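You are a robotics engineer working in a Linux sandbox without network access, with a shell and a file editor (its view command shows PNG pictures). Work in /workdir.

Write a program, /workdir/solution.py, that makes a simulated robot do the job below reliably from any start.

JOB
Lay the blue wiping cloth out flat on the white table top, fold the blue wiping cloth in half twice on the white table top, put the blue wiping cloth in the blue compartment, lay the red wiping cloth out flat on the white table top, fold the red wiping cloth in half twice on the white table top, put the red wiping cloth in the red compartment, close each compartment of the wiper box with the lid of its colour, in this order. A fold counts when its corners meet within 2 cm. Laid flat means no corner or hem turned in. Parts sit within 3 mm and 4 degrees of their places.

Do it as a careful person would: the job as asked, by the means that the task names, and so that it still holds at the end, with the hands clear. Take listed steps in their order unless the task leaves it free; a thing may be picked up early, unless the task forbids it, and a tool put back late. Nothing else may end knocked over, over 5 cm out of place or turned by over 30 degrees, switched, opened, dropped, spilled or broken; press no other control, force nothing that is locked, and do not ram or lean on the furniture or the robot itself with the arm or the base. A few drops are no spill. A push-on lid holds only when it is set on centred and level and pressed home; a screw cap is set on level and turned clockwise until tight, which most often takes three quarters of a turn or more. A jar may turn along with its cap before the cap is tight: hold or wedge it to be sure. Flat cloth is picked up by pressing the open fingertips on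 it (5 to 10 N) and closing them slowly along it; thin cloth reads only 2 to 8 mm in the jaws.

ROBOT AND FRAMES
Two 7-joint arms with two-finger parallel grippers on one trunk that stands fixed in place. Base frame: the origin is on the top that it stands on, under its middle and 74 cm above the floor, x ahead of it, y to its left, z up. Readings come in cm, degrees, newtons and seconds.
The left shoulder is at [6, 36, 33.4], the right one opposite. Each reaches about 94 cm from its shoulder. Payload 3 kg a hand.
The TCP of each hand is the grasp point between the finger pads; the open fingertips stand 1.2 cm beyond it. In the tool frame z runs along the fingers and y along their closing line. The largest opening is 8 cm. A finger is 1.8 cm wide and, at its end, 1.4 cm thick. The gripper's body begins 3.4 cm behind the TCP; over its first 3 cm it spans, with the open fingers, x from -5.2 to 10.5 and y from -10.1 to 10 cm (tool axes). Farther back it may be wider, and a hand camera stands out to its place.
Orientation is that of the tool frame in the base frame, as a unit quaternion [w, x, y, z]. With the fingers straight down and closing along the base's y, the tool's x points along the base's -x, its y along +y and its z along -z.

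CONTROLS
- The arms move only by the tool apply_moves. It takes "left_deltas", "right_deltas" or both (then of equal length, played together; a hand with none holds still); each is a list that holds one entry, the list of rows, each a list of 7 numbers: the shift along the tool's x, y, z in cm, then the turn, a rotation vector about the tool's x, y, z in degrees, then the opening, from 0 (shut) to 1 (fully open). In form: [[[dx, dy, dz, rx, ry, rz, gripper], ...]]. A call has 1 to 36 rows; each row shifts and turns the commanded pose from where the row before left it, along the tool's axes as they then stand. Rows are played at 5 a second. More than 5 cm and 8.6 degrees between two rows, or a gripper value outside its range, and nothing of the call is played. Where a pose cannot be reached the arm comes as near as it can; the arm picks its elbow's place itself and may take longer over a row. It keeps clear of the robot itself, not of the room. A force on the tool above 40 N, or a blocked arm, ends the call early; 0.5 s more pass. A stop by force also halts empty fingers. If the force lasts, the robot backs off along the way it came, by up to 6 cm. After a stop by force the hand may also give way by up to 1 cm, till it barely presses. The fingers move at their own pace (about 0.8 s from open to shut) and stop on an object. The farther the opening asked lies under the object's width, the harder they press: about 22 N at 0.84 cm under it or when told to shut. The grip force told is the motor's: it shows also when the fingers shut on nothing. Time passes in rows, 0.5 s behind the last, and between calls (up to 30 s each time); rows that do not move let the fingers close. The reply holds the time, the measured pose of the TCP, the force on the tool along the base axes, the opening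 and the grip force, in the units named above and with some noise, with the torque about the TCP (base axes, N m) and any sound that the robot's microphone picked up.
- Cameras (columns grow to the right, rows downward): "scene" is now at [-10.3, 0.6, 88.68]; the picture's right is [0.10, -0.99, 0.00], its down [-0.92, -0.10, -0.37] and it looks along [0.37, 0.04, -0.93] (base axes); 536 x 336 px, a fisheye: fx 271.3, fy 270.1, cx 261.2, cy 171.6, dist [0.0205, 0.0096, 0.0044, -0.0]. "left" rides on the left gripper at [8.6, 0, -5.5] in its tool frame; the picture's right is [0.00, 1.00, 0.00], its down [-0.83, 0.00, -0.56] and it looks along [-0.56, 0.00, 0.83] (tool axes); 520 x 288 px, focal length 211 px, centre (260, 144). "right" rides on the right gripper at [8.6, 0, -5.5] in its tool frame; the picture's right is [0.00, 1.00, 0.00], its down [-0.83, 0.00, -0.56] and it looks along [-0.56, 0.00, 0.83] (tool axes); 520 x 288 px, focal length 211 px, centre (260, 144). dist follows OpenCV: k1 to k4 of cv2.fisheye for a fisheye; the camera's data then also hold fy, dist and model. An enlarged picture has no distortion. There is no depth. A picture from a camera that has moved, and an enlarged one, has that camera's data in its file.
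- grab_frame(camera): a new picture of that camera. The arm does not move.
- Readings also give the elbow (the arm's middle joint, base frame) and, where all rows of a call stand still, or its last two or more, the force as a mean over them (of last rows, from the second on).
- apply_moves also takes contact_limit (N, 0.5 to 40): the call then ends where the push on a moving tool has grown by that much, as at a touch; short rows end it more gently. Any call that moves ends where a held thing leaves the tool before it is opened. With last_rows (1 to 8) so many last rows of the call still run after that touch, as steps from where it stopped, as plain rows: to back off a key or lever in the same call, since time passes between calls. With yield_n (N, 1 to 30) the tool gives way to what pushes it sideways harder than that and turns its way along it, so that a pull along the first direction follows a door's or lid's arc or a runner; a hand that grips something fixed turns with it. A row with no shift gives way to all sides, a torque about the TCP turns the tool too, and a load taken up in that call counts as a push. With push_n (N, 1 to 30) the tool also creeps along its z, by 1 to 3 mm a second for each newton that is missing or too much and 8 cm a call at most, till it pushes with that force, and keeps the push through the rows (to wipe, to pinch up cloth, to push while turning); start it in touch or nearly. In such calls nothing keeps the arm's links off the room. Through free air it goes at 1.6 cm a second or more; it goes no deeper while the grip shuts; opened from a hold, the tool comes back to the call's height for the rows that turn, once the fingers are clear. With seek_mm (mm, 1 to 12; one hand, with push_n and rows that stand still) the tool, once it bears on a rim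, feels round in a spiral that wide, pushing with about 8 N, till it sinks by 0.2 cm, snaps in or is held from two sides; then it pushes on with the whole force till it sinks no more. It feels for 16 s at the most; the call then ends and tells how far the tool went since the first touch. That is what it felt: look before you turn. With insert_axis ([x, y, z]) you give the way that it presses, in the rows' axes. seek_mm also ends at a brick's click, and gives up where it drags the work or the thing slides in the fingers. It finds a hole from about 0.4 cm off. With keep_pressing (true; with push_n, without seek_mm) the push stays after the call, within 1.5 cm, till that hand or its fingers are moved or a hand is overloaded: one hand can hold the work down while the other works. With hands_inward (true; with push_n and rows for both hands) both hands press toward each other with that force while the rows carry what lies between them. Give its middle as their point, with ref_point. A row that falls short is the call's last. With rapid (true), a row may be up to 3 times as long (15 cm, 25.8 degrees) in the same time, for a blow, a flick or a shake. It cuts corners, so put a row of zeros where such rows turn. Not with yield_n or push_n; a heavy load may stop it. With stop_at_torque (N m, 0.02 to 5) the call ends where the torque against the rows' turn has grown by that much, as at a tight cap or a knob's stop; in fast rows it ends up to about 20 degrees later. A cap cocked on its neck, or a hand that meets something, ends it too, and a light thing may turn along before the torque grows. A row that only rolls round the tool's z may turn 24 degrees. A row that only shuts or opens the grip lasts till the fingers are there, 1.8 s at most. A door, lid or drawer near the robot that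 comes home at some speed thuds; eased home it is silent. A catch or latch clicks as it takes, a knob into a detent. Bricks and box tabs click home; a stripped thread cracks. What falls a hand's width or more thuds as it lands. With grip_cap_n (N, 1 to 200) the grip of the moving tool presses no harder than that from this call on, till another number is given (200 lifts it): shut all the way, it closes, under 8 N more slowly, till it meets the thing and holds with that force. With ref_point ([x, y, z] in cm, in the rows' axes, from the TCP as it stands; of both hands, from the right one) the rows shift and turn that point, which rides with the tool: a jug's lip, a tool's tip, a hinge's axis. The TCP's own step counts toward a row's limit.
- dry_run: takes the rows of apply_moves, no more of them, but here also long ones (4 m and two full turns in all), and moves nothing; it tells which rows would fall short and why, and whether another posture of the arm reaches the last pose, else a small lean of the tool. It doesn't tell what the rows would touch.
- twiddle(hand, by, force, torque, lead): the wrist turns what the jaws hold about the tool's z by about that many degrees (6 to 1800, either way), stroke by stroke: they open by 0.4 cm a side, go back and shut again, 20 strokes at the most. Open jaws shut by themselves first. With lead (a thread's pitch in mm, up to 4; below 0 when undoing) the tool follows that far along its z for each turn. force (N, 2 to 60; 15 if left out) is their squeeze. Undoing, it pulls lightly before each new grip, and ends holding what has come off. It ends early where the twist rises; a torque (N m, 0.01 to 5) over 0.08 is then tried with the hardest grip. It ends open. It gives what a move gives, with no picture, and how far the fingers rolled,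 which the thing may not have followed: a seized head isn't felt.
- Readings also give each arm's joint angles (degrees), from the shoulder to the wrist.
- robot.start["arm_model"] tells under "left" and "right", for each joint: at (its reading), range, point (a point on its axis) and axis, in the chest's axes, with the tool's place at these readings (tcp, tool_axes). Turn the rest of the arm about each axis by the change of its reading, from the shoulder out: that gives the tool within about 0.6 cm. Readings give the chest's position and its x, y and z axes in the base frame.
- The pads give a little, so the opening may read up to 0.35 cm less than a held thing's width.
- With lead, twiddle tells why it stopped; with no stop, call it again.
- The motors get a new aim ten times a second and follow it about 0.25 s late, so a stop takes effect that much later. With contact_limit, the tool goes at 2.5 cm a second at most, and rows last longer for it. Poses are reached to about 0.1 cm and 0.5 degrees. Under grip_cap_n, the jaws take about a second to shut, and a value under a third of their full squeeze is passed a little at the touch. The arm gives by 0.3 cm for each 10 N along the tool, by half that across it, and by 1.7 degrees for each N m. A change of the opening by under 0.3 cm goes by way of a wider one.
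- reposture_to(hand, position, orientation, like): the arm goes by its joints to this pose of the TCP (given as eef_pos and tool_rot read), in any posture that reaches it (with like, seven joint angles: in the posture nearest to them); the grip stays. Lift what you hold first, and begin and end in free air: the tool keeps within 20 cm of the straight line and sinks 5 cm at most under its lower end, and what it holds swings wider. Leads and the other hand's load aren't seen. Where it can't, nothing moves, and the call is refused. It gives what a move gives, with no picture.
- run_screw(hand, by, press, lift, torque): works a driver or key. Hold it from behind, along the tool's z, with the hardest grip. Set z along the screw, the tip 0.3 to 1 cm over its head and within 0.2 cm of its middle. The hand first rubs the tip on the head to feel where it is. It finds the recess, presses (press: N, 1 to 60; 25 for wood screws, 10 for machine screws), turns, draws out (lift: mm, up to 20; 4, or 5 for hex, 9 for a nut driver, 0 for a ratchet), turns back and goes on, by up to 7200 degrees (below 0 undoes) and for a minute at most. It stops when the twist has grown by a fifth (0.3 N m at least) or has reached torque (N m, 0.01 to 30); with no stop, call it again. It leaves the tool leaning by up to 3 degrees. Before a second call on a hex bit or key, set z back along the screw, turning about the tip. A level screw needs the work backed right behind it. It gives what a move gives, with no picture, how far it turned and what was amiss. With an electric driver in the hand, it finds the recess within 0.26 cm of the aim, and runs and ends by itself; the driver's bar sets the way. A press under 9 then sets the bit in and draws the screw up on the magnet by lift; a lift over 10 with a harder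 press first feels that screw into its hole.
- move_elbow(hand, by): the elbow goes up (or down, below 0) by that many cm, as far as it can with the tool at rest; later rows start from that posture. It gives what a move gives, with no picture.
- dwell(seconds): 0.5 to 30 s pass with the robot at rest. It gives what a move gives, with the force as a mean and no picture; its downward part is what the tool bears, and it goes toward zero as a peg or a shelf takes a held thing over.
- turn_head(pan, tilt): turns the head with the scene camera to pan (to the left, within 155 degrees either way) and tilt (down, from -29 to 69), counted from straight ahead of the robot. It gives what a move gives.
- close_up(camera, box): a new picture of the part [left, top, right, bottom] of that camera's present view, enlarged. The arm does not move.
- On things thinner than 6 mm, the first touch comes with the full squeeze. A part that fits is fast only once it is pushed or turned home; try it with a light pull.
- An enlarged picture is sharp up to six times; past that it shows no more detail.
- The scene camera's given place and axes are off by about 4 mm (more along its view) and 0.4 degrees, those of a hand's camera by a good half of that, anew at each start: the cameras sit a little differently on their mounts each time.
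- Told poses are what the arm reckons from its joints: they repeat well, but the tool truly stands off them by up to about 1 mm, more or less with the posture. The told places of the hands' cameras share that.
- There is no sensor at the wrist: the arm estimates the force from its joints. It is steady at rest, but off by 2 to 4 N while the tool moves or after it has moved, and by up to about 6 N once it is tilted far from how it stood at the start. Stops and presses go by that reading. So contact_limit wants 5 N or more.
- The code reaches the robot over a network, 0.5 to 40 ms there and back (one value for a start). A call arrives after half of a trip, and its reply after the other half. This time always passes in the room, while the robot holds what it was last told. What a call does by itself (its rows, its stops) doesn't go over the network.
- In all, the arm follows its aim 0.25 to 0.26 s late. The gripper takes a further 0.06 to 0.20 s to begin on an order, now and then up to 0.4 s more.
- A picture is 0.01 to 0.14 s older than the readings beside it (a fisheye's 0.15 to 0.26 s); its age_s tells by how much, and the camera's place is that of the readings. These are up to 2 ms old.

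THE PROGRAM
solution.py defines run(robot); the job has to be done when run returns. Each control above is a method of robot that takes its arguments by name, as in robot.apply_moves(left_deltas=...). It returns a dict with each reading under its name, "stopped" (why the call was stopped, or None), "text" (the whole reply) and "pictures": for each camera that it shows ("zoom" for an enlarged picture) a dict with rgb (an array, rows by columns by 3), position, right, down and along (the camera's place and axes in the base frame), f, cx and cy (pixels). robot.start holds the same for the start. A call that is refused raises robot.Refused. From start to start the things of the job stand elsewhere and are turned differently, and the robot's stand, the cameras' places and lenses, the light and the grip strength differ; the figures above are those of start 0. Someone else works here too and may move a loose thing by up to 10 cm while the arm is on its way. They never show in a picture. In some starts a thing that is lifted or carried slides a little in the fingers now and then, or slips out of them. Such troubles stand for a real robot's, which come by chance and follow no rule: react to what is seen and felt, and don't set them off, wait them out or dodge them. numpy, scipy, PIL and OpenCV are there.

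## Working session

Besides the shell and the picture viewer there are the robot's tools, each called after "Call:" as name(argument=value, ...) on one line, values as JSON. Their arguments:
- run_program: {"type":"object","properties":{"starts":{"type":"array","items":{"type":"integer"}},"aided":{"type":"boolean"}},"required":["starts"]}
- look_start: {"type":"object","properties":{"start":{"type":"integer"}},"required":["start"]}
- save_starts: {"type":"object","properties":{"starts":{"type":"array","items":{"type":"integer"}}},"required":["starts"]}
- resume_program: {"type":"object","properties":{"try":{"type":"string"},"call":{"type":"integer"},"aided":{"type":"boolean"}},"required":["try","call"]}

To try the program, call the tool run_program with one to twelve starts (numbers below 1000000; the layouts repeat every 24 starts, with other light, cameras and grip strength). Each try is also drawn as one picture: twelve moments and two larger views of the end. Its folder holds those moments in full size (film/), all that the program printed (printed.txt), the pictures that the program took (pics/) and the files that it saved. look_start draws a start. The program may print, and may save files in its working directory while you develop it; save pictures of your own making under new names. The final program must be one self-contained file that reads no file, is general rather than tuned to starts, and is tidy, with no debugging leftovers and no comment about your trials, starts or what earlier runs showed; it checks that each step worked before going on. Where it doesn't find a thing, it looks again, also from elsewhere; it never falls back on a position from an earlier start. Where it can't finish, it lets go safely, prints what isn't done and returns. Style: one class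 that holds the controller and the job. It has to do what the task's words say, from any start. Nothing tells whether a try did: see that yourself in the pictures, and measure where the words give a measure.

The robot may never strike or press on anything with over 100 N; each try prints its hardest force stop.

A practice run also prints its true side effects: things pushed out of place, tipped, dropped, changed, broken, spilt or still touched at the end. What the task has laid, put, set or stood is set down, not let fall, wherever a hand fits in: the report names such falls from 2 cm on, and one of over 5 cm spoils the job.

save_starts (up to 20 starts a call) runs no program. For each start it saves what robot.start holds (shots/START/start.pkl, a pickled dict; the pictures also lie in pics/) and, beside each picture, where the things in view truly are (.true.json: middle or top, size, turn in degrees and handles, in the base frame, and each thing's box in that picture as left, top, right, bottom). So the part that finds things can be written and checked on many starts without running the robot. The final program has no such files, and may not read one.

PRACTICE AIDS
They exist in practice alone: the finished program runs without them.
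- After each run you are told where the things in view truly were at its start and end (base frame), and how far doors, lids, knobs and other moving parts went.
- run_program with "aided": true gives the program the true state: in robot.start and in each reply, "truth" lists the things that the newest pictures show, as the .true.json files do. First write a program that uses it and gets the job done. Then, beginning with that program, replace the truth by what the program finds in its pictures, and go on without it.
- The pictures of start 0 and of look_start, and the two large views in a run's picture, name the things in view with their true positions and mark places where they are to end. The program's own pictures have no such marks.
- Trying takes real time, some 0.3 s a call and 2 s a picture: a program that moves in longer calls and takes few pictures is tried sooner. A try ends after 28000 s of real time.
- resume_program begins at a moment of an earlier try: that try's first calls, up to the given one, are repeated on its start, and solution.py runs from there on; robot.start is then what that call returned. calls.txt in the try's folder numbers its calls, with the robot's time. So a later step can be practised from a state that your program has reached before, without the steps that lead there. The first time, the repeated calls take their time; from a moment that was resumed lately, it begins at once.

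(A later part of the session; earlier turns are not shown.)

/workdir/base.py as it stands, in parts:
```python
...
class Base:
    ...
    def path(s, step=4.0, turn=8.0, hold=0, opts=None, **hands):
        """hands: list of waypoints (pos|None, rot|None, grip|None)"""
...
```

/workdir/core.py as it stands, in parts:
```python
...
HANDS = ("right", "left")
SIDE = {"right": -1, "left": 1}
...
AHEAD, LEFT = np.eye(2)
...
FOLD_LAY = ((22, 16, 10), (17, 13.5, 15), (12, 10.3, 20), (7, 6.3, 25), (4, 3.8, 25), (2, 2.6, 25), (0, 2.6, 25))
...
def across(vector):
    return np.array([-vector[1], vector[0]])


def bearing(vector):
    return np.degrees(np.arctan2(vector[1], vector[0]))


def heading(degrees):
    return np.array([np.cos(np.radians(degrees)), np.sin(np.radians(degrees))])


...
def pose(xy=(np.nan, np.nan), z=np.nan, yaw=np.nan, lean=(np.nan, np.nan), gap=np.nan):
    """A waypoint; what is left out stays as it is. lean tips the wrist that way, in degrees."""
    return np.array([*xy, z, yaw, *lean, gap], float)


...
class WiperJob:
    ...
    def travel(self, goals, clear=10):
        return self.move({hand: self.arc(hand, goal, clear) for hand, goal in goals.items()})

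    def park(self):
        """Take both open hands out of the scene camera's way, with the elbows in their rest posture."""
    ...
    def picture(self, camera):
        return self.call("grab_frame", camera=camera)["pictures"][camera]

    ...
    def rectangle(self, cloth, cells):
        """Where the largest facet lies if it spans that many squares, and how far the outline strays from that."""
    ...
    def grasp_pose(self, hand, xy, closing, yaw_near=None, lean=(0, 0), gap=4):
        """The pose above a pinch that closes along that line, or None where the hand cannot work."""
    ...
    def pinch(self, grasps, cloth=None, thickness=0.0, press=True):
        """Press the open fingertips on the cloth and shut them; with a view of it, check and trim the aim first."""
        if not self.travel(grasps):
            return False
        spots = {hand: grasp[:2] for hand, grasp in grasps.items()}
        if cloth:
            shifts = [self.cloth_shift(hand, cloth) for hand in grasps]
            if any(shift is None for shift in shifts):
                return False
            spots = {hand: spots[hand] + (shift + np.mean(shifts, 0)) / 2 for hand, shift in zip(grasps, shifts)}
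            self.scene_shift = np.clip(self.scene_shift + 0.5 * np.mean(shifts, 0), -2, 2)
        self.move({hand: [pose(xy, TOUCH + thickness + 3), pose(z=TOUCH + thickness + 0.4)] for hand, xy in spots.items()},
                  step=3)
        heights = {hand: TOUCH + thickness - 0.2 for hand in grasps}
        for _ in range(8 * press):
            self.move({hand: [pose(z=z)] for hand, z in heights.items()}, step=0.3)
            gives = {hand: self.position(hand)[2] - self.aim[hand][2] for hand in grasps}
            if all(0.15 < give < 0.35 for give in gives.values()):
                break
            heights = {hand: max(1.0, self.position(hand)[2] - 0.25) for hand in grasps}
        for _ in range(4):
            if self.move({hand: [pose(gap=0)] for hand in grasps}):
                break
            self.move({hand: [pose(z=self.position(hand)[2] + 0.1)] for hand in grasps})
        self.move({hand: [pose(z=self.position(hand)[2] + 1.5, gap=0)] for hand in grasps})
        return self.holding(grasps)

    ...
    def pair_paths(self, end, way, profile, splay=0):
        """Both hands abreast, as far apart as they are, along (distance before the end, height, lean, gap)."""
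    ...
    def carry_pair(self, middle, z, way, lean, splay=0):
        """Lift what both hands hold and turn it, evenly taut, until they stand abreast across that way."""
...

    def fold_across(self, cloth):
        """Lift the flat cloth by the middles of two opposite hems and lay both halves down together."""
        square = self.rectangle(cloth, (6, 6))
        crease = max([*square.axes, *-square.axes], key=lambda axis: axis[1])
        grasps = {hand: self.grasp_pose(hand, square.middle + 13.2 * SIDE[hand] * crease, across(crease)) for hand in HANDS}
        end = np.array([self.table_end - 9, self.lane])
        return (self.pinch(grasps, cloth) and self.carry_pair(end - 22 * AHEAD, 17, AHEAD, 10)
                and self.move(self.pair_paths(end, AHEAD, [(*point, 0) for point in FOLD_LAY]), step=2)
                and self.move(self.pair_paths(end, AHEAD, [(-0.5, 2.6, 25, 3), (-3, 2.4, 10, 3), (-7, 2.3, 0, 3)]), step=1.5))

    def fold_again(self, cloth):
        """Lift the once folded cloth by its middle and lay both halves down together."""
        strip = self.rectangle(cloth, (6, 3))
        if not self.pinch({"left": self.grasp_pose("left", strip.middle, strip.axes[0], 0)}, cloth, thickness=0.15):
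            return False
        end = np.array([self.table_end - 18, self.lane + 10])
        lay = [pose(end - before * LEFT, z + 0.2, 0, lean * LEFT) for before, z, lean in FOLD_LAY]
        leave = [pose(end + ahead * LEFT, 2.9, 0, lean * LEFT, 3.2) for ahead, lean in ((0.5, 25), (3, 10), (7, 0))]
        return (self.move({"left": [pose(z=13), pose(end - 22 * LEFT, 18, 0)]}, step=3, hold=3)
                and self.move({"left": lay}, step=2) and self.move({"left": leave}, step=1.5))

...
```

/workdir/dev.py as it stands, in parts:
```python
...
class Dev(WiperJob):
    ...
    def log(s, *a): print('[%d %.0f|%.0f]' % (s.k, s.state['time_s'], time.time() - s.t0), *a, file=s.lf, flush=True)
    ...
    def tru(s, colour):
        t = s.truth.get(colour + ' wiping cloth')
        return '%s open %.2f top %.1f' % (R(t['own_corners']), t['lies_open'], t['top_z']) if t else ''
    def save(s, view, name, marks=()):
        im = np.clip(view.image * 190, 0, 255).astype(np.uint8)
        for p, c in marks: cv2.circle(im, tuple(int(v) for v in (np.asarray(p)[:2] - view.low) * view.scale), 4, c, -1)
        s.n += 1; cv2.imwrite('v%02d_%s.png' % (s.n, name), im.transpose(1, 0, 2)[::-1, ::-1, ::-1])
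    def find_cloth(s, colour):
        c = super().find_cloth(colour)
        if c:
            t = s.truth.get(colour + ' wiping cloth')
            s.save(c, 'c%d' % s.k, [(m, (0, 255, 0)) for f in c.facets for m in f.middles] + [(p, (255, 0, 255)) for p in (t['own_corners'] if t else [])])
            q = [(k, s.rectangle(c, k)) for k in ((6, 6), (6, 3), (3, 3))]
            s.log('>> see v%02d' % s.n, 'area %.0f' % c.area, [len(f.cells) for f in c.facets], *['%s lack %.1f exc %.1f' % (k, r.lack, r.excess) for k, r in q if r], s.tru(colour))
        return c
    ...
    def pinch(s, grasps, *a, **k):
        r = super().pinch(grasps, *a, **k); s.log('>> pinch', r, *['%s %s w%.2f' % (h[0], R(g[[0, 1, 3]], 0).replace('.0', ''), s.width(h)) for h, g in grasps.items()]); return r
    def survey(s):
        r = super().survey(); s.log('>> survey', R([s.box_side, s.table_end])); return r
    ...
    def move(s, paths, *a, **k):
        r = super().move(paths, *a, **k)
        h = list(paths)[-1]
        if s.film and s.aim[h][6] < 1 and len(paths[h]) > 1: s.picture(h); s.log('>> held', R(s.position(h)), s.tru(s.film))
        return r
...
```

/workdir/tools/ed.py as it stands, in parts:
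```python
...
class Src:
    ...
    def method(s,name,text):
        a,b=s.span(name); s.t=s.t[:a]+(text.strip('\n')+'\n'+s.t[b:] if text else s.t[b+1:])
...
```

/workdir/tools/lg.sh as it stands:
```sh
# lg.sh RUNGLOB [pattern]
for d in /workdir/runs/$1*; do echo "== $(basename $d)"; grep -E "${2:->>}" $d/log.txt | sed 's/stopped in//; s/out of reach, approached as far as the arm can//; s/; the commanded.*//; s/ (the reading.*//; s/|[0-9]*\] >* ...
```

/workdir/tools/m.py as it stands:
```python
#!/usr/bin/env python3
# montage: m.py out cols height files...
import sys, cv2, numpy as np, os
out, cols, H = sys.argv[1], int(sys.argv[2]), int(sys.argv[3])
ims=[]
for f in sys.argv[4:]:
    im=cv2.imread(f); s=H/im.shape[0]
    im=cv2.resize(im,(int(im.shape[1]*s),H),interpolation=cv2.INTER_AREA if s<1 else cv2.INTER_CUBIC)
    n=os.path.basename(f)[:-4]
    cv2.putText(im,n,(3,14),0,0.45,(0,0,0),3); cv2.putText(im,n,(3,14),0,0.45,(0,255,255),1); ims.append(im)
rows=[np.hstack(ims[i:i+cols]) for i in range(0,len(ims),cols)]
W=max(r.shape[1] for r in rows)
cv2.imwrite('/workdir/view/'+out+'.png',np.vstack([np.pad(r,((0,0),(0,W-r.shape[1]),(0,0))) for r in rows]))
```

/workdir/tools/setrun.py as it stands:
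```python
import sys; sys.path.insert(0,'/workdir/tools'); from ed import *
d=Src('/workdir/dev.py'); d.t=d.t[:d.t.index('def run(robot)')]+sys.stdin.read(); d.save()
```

Call:
resume_program(try="021_start0", call=95, aided=true)

```text
start 0: the program ran to its end; ended at 256 s after 72 calls; force stops 1, the hardest at 40 N; side effects: none; picture: runs/022_start0/film.png
truly, at the start (base frame, cm): blue wiping cloth middle [46.9, -17.3, 1.9], its own corners [[46.6, -18.5, 0.1], [41.3, -10.6, 3.7], [46.6, -20.6, 1.6], [55.2, -24.3, 0.1]], 28% lying open; white table top top [19.5, 11.0, 0.0], turned 90.0 degrees; blue compartment top [48.3, 39.0, 0.4], turned 90.0 degrees; red wiping cloth middle [22.7, -24.1, 1.6], its own corners [[20.0, -35.4, 0.1], [25.0, -26.3, 0.1], [32.9, -14.7, 0.9], [12.3, -24.8, 0.1]], 31% lying open; red compartment top [28.7, 39.0, 0.4], turned 90.0 degrees; blue lid middle [23.8, 61.9, 1.8], turned -89.0 degrees; red lid middle [47.1, 64.1, 1.8], turned 87.0 degrees; wiper box middle [38.5, 39.0, 2.5], turned 90.0 degrees
truly, at the end (base frame, cm): blue wiping cloth middle [43.3, 3.8, 0.3], its own corners [[31.8, -5.7, 1.5], [32.0, -7.6, 0.2], [42.3, 19.9, 0.3], [41.9, 19.1, 0.3]], 49% lying open; white table top top [19.5, 11.0, 0.0], turned 90.0 degrees; red wiping cloth middle [53.1, -43.6, 2.3], its own corners [[49.8, -46.2, 0.1], [55.6, -41.8, 0.3], [58.6, -47.6, 0.1], [47.7, -43.0, 0.1]], 18% lying open; red compartment top [28.7, 39.0, 0.4], turned 90.0 degrees; wiper box middle [38.5, 39.0, 2.5], turned 90.0 degrees
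```

```bash
cd /workdir && tools/lg.sh 022; tools/m.py a 5 190 $(ls runs/022_start0/pics/*left.png | tail -9)
```

```text
== 022_start0
[7 156] (41.5, -2, 4, 3, 0, 1, 0) z 1.46 F 2.8 w 0.0 [[33.7,-10.3,1.2],[33.8,-10.4,0.2],[40.2,17.7,0.2],[40.0,17.8,0.3]] open 0.50 top 1.4
[15 168] (41.5, 6, 4, 25, 0, 1, 0) z 1.41 F 15.5 w 0.22 [[32.1,-7.8,1.3],[32.9,-9.1,0.2],[40.9,17.3,0.3],[40.9,16.3,0.5]] open 0.46 top 2.4
[23 176] (41.5, -10, 4, 10, -25, 1, 0) z 1.67 F 6.3 w 0.43 [[32.0,-9.5,1.0],[33.3,-11.2,0.2],[40.6,17.5,0.3],[40.4,16.9,0.4]] open 0.48 top 2.7
[31 189] (41.5, -2, 8, 8, 0, 1, 0) z 1.45 F 3.4 w 0.47 [[32.1,-4.2,1.4],[32.8,-5.7,0.1],[40.2,15.1,0.3],[39.8,14.2,0.3]] open 0.36 top 4.9
[39 204] (45, 5, 4, 8, 0, 8, 0) z 1.43 F 6.0 w 0.22 [[31.8,-8.0,1.5],[32.4,-9.1,0.2],[42.3,17.6,0.4],[41.9,16.1,0.3]] open 0.46 top 2.2
[47 214] (45, -8, 4, 8, 0, 5, 1) z 1.48 F 5.7 w 0.28 [[32.3,-6.3,1.4],[32.7,-7.0,0.2],[42.0,18.6,0.3],[41.6,17.8,0.3]] open 0.45 top 2.2
[55 227] (39.6, 2, 4, 10, -12, 1, 0) z 1.61 F 7.7 w 0.31 [[31.6,-4.5,1.5],[31.9,-6.4,0.2],[40.8,17.9,0.3],[40.5,17.1,0.3]] open 0.44 top 2.7
[61 239] STOP  row 1 (left hand): the force on the tool passed its limit at 40 N
[63 240] (53, -2, 4, 8, 0, 1, 0) z 1.23 F 3.7 w 0.0 [[31.7,-5.8,1.5],[32.0,-7.7,0.2],[42.2,19.5,0.3],[41.8,18.7,0.3]] open 0.48 top 1.7
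[71 253] (51, 5, 6, 8, 0, 1, 0) z 1.42 F 6.2 w 0.4 [[31.8,-5.7,1.6],[32.0,-7.6,0.2],[44.6,18.4,0.3],[44.1,17.8,0.3]] open 0.46 top 2.9
```

View /workdir/view/a.png

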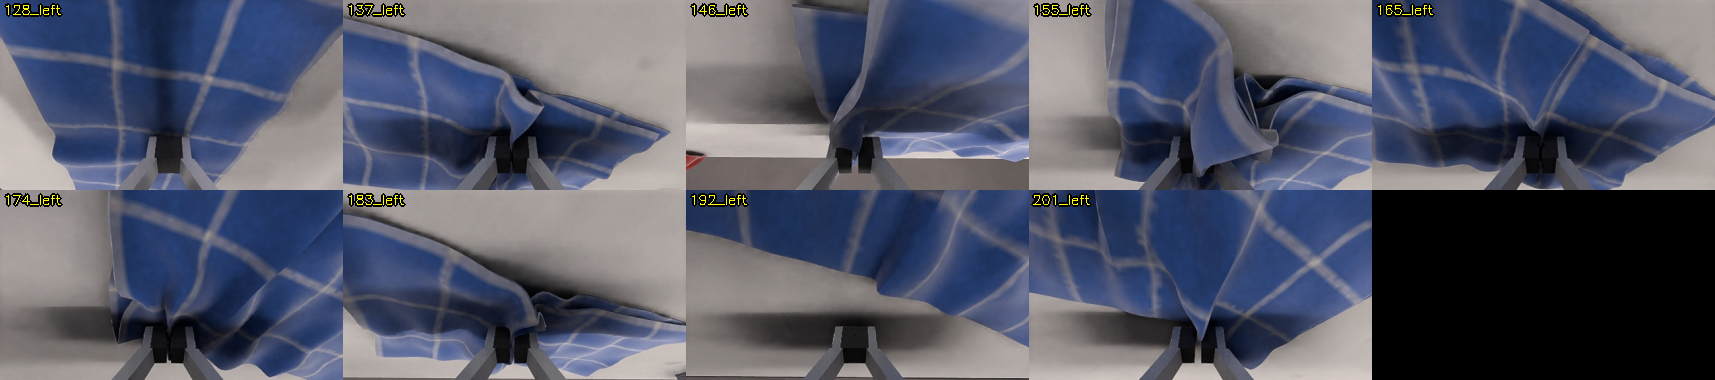

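```bash
cd /workdir && python3 - <<'EOF'
import sys; sys.path.insert(0,'/workdir/tools'); from ed import *
s=Src()
s.method('fold_across','''
    def fold(self, cloth, middle, crease, reach, gap, thickness, end, way):
        """Lift the cloth by both ends of its middle line and lay the two hanging halves down together."""
        crease = crease * np.sign(crease[1])
        splay = np.clip(2 * (21 - 2 * reach), 0, 15)
        grasps = {hand: self.grasp_pose(hand, middle + reach * SIDE[hand] * crease, across(crease),
                                        bearing(crease) - 90 - 90 * SIDE[hand], splay * SIDE[hand] * crease, gap)
                  for hand in HANDS}
        lay = [(before, z + 2 * thickness, lean, 0) for before, z, lean in FOLD_LAY]
        leave = [(-ahead, z + 2 * thickness, lean, 3.2) for ahead, z, lean in ((0.5, 2.6, 25), (3, 2.4, 10), (7, 2.3, 0))]
        return (self.pinch(grasps, cloth, thickness) and self.carry_pair(end - lay[0][0] * way, 17, way, 10, splay)
                and self.move(self.pair_paths(end, way, lay, splay), step=2)
                and self.move(self.pair_paths(end, way, leave, splay), step=1.5))

    def fold_across(self, cloth):
        square = self.rectangle(cloth, (6, 6))
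        crease = max(square.axes, key=lambda axis: abs(axis[1]))
        return self.fold(cloth, square.middle, crease, 13.2, 4, 0, np.array([self.table_end - 16, self.lane + 7]), heading(50))
''')
s.method('fold_again','''
    def fold_again(self, cloth):
        strip = self.rectangle(cloth, (6, 3))
        return self.fold(cloth, strip.middle, strip.axes[1], 5.9, self.gap2, 0.2, np.array([self.table_end - 10, self.lane]), AHEAD)
''')
s.rep('''for hand, xy in spots.items()},
                  step=3)''','''for hand, xy in spots.items()},
                  step=3)''')
s.rep("(shift + np.mean(shifts, 0)) / 2","shift")
s.save()
EOF
python3 tools/setrun.py <<'EOF'
def run(robot):
    s = Dev(robot); s.park(); s.survey(); s.film = 'blue'; s.gap2 = 7
    s.fold_across(s.find_cloth('blue')); s.park()
    s.fold_again(s.find_cloth('blue')); s.park(); s.find_cloth('blue')
EOF
```

```text
(no output)
```

Call:
resume_program(try="019_start0", call=75, aided=true)

```text
start 0: the program ran to its end; ended at 177 s after 37 calls; force stops 0; side effects: none; picture: runs/023_start0/film.png
truly, at the start (base frame, cm): blue wiping cloth middle [46.9, -17.3, 1.9], its own corners [[46.6, -18.5, 0.1], [41.3, -10.6, 3.7], [46.6, -20.6, 1.6], [55.2, -24.3, 0.1]], 28% lying open; white table top top [19.5, 11.0, 0.0], turned 90.0 degrees; blue compartment top [48.3, 39.0, 0.4], turned 90.0 degrees; red wiping cloth middle [22.7, -24.1, 1.6], its own corners [[20.0, -35.4, 0.1], [25.0, -26.3, 0.1], [32.9, -14.7, 0.9], [12.3, -24.8, 0.1]], 31% lying open; red compartment top [28.7, 39.0, 0.4], turned 90.0 degrees; blue lid middle [23.8, 61.9, 1.8], turned -89.0 degrees; red lid middle [47.1, 64.1, 1.8], turned 87.0 degrees; wiper box middle [38.5, 39.0, 2.5],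 turned 90.0 degrees
truly, at the end (base frame, cm): blue wiping cloth middle [47.4, -2.4, 0.5], its own corners [[41.4, -9.2, 0.1], [41.1, -8.9, 0.2], [40.3, -10.2, 0.5], [40.3, -9.6, 0.9]], 27% lying open; white table top top [19.5, 11.0, 0.0], turned 90.0 degrees; blue compartment top [48.3, 39.0, 0.4], turned 90.0 degrees; red wiping cloth middle [53.1, -43.6, 2.3], its own corners [[49.8, -46.2, 0.1], [55.6, -41.8, 0.3], [58.6, -47.6, 0.1], [47.7, -43.0, 0.1]], 18% lying open; red compartment top [28.7, 39.0, 0.4], turned 90.0 degrees; blue lid middle [23.8, 61.9, 1.8], turned -89.0 degrees; red lid middle [47.1, 64.1, 1.8], turned 87.0 degrees; wiper box middle [38.5, 39.0, 2.5], turned 90.0 degrees
```

```bash
cd /workdir && tools/lg.sh 023; tools/m.py a 4 220 runs/023_start0/v0[23]* $(ls runs/023_start0/pics/*left.png | tail -2);  sed -n '/^\[20 /,$p' runs/023_start0/log.txt | grep -v '>' | cut -c1-110
```

```text
== 023_start0
[2 120] survey [29.2,62.2]
[4 120] see v01 area 839 [36] (6, 6) lack 0.8 exc 0.0 [[29.2,-17.9,1.0],[58.6,-16.0,0.1],[57.0,12.5,0.1],[27.4,11.2,0.1]] open 0.99 top 1.3
[11 132] pinch True r [44,-16,93] w0.28 l [42,10,-87] w0.31
[13 135] held [22.2,-3.4,17.1] [[41.3,-23.0,2.6],[42.4,-21.8,2.2],[19.8,-3.9,2.6],[19.7,-3.9,2.7]] open 0.11 top 17.2
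[15 139] held [36.5,13.5,2.6] [[48.8,-14.9,1.2],[48.9,-14.6,0.2],[26.5,4.2,0.2],[26.4,4.0,0.3]] open 0.50 top 2.8
[20 147] see v02 area 427 [18] (6, 3) lack 0.5 exc 0.3 [[48.8,-14.9,1.2],[48.9,-14.6,0.2],[26.5,4.2,0.2],[26.4,4.0,0.3]] open 0.51 top 1.4
[27 160] pinch True r [39,-4,50] w0.40 l [46,5,-130] w0.37
[29 163] held [30.0,3.7,17.0] [[32.5,-9.2,4.7],[31.0,-9.0,4.0],[28.6,-10.1,4.2],[27.6,-9.2,4.2]] open 0.09 top 18.4
[31 167] held [52.0,3.6,2.9] [[41.3,-9.2,0.1],[41.0,-8.9,0.2],[40.1,-10.3,0.5],[39.8,-9.5,0.8]] open 0.24 top 4.3
[37 177] see v03 area 229 [9] (3, 3) lack 0.7 exc 0.9 [[41.4,-9.2,0.1],[41.1,-8.9,0.2],[40.3,-10.2,0.5],[40.3,-9.6,0.9]] open 0.27 top 1.8
[21 151|90] app r [38.46,-4.47,10.0] F [-1.0,1.0,1.0] w 6.97 q [34,11,9,155,-1,-1,-6]
[21 151|90] app l [45.97,4.54,9.97] F [-1.0,2.0,-0.0] w 7.01 q [3,21,31,134,8,30,-104]
[24 152|94] app r [38.73,-4.01,1.99] F [-1.0,1.0,0.0] w 6.97 q [40,27,3,150,-2,-12,-5]
[24 152|94] app l [45.65,4.47,2.02] F [-2.0,-0.0,0.0] w 7.01 q [8,33,26,132,3,20,-103]
[25 153|98] app r [38.75,-4.0,1.65] F [-0.0,-1.0,6.0] w 6.97 q [40,28,3,150,-2,-13,-5]
[25 153|98] app l [45.71,4.45,1.61] F [-3.0,2.0,6.0] w 7.01 q [8,34,26,132,2,20,-102]
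[26 159|121] app r [38.84,-3.97,1.68] F [1.0,2.0,7.0] w 0.43 q [40,28,3,150,-2,-13,-5]
[26 159|121] app l [45.69,4.36,1.61] F [-1.0,1.0,6.0] w 0.62 q [8,34,26,132,2,20,-102]
[27 160|128] app r [38.71,-3.98,3.2] F [0.0,2.0,0.0] w 0.4 q [40,25,4,151,-2,-11,-5]
[27 160|128] app l [45.64,4.46,3.08] F [-1.0,-1.0,-1.0] w 0.37 q [7,32,27,133,3,21,-102]
[28 163|148] app r [30.18,-7.32,17.03] F [1.0,2.0,1.0] w 0.4 q [-6,-19,54,159,55,42,-86]
[28 163|148] app l [30.03,3.69,17.01] F [0.0,-0.0,-1.0] w 0.37 q [-63,24,106,158,-11,26,-38]
[30 167|171] app r [52.15,-7.24,2.97] F [0.0,2.0,-1.0] w 0.4 q [-5,42,31,114,3,46,-70]
[30 167|171] app l [51.98,3.59,2.94] F [-3.0,0.0,-1.0] w 0.37 q [-15,53,46,110,-16,48,-55]
[32 169|181] app r [59.14,-7.2,2.72] F [-1.0,0.0,1.0] w 3.22 q [1,41,25,118,-4,19,-66]
[32 169|181] app l [58.99,3.54,2.72] F [-0.0,1.0,1.0] w 3.16 q [-7,48,35,113,-29,23,-47]
[33 173|186] app r [52.86,-44.1,17.02] F [-0.0,1.0,-0.0] w 4.0 q [-30,4,20,142,-2,35,-98]
[33 173|186] app l [46.97,61.99,17.07] F [-0.0,-0.0,0.0] w 4.56 q [-78,7,45,140,-8,36,-116]
[34 175|187] rep r [52.98,-43.98,17.0] F [-1.0,0.0,-0.0] w 4.0 q [-18,3,8,142,-1,35,-99]
[35 177|189] rep l [46.97,62.01,16.99] F [-1.0,0.0,-1.0] w 4.03 q [-36,5,3,140,-0,36,-122]
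```

View /workdir/view/a.png

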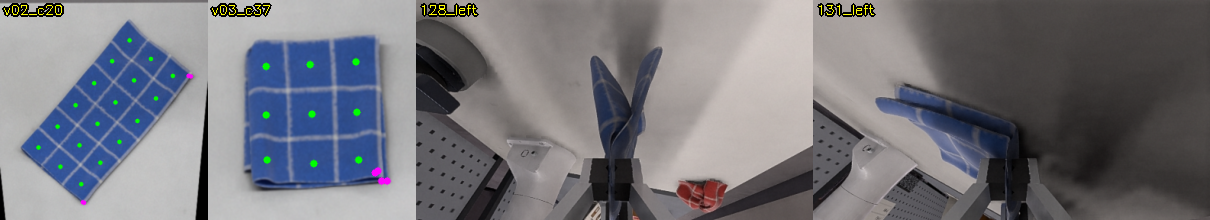

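```bash
cd /workdir && tail -1 runs/023_start0/calls.txt; python3 tools/setrun.py <<'EOF'
def run(robot):
    s = Dev(robot); s.park(); s.survey(); s.film = 'blue'; h = 'left'
    for g in (pose((51, 64), 20, 0, (34, 0), 8), pose((47, 70), 6, -90, (0, -10), 8), pose((30, 62), 20, 0, (34, 0), 8), pose((52, 39), 20, 0, (34, 0), 8), pose((33, 39), 20, 0, (34, 0), 8)):
        s.travel({h: g}, clear=15); s.picture(h)
    s.park()
    c = s.find_cloth('blue'); pad = s.rectangle(c, (3, 3))
    way = max([*pad.axes, *-pad.axes], key=lambda a: a[0])
    s.pinch({h: s.grasp_pose(h, pad.middle + (7.4 - 1.3) * way, way, -90, gap=4.6)}, c, thickness=0.4)
    s.picture(h); s.log('>>', s.tru('blue'))
    C = np.array([48.3, 39])
    s.move({h: [pose(pad.middle, 14), pose(C - 24 * LEFT, 19, 0)]}, step=3, hold=3)
    s.move({h: [pose(C + y * LEFT, z) for y, z in ((-12, 17), (-5, 14), (0, 10))]}, step=2)
    s.move({h: [pose(C + y * LEFT, z) for y, z in ((4, 6), (5.8, 3))]}, step=2)
    s.move({h: [pose(gap=3), pose(), pose(z=20)]}, step=2)
    s.travel({h: pose((52, 39), 20, 0, (34, 0), 8)}); s.picture(h); s.log('>>', s.tru('blue'), s.truth['wiper box']['centre'])
EOF
```

```text
112 176.7 s close_up
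```

Call:
resume_program(try="023_start0", call=112, aided=true)

```text
start 0: the program ran to its end; ended at 221 s after 32 calls; force stops 0; side effects: none; picture: runs/024_start0/film.png
truly, at the start (base frame, cm): blue wiping cloth middle [46.9, -17.3, 1.9], its own corners [[46.6, -18.5, 0.1], [41.3, -10.6, 3.7], [46.6, -20.6, 1.6], [55.2, -24.3, 0.1]], 28% lying open; white table top top [19.5, 11.0, 0.0], turned 90.0 degrees; blue compartment top [48.3, 39.0, 0.4], turned 90.0 degrees; red wiping cloth middle [22.7, -24.1, 1.6], its own corners [[20.0, -35.4, 0.1], [25.0, -26.3, 0.1], [32.9, -14.7, 0.9], [12.3, -24.8, 0.1]], 31% lying open; red compartment top [28.7, 39.0, 0.4], turned 90.0 degrees; blue lid middle [23.8, 61.9, 1.8], turned -89.0 degrees; red lid middle [47.1, 64.1, 1.8], turned 87.0 degrees; wiper box middle [38.5, 39.0, 2.5], turned 90.0 degrees
truly, at the end (base frame, cm): blue wiping cloth middle [48.2, 41.2, 1.0], its own corners [[54.4, 34.6, 0.5], [54.7, 34.9, 0.6], [55.0, 33.3, 0.8], [55.7, 34.6, 1.0]], 26% lying open; white table top top [19.5, 11.0, 0.0], turned 90.0 degrees; blue compartment top [48.4, 39.3, 0.4], turned 91.0 degrees; red wiping cloth middle [53.1, -43.6, 2.3], its own corners [[49.8, -46.2, 0.1], [55.6, -41.8, 0.3], [58.6, -47.6, 0.1], [47.7, -43.0, 0.1]], 18% lying open; red compartment top [28.8, 39.2, 0.4], turned 91.0 degrees; blue lid middle [23.8, 61.9, 1.8], turned -89.0 degrees; red lid middle [47.1, 64.1, 1.8], turned 87.0 degrees; wiper box middle [38.6, 39.3, 2.5], turned 91.0 degrees
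```

```bash
cd /workdir && tools/lg.sh 024; tools/m.py a 4 240 $(ls runs/024_start0/pics/*left.png | tail -11)
```

```text
== 024_start0
[2 179] survey [27.9,62.0]
[15 196] see v01 area 229 [9] (3, 3) lack 0.7 exc 0.9 [[41.4,-9.2,0.1],[41.1,-8.9,0.2],[40.3,-10.2,0.5],[40.3,-9.6,0.9]] open 0.27 top 1.8
[22 206] pinch True l [54,-2,-89] w0.68
[23 206] [[43.0,-9.3,0.1],[42.7,-9.0,0.2],[41.9,-10.3,0.5],[42.4,-9.7,0.8]] open 0.23 top 4.4
[25 211] held [48.1,15.0,18.8] [[53.8,17.0,7.0],[54.1,14.2,7.1],[53.3,11.7,5.9],[53.5,10.6,7.4]] open 0.08 top 20.2
[27 214] held [48.2,39.0,10.0] [[54.4,33.3,0.5],[54.6,33.5,0.6],[55.1,31.7,0.6],[55.6,33.0,0.7]] open 0.16 top 11.3
[29 216] held [48.3,44.8,3.0] [[54.3,34.2,0.5],[54.6,34.5,0.6],[54.9,32.9,0.8],[55.5,34.2,1.1]] open 0.24 top 4.3
[32 221] [[54.4,34.6,0.5],[54.7,34.9,0.6],[55.0,33.3,0.8],[55.7,34.6,1.0]] open 0.26 top 2.9 [38.6, 39.3, 2.5]
```

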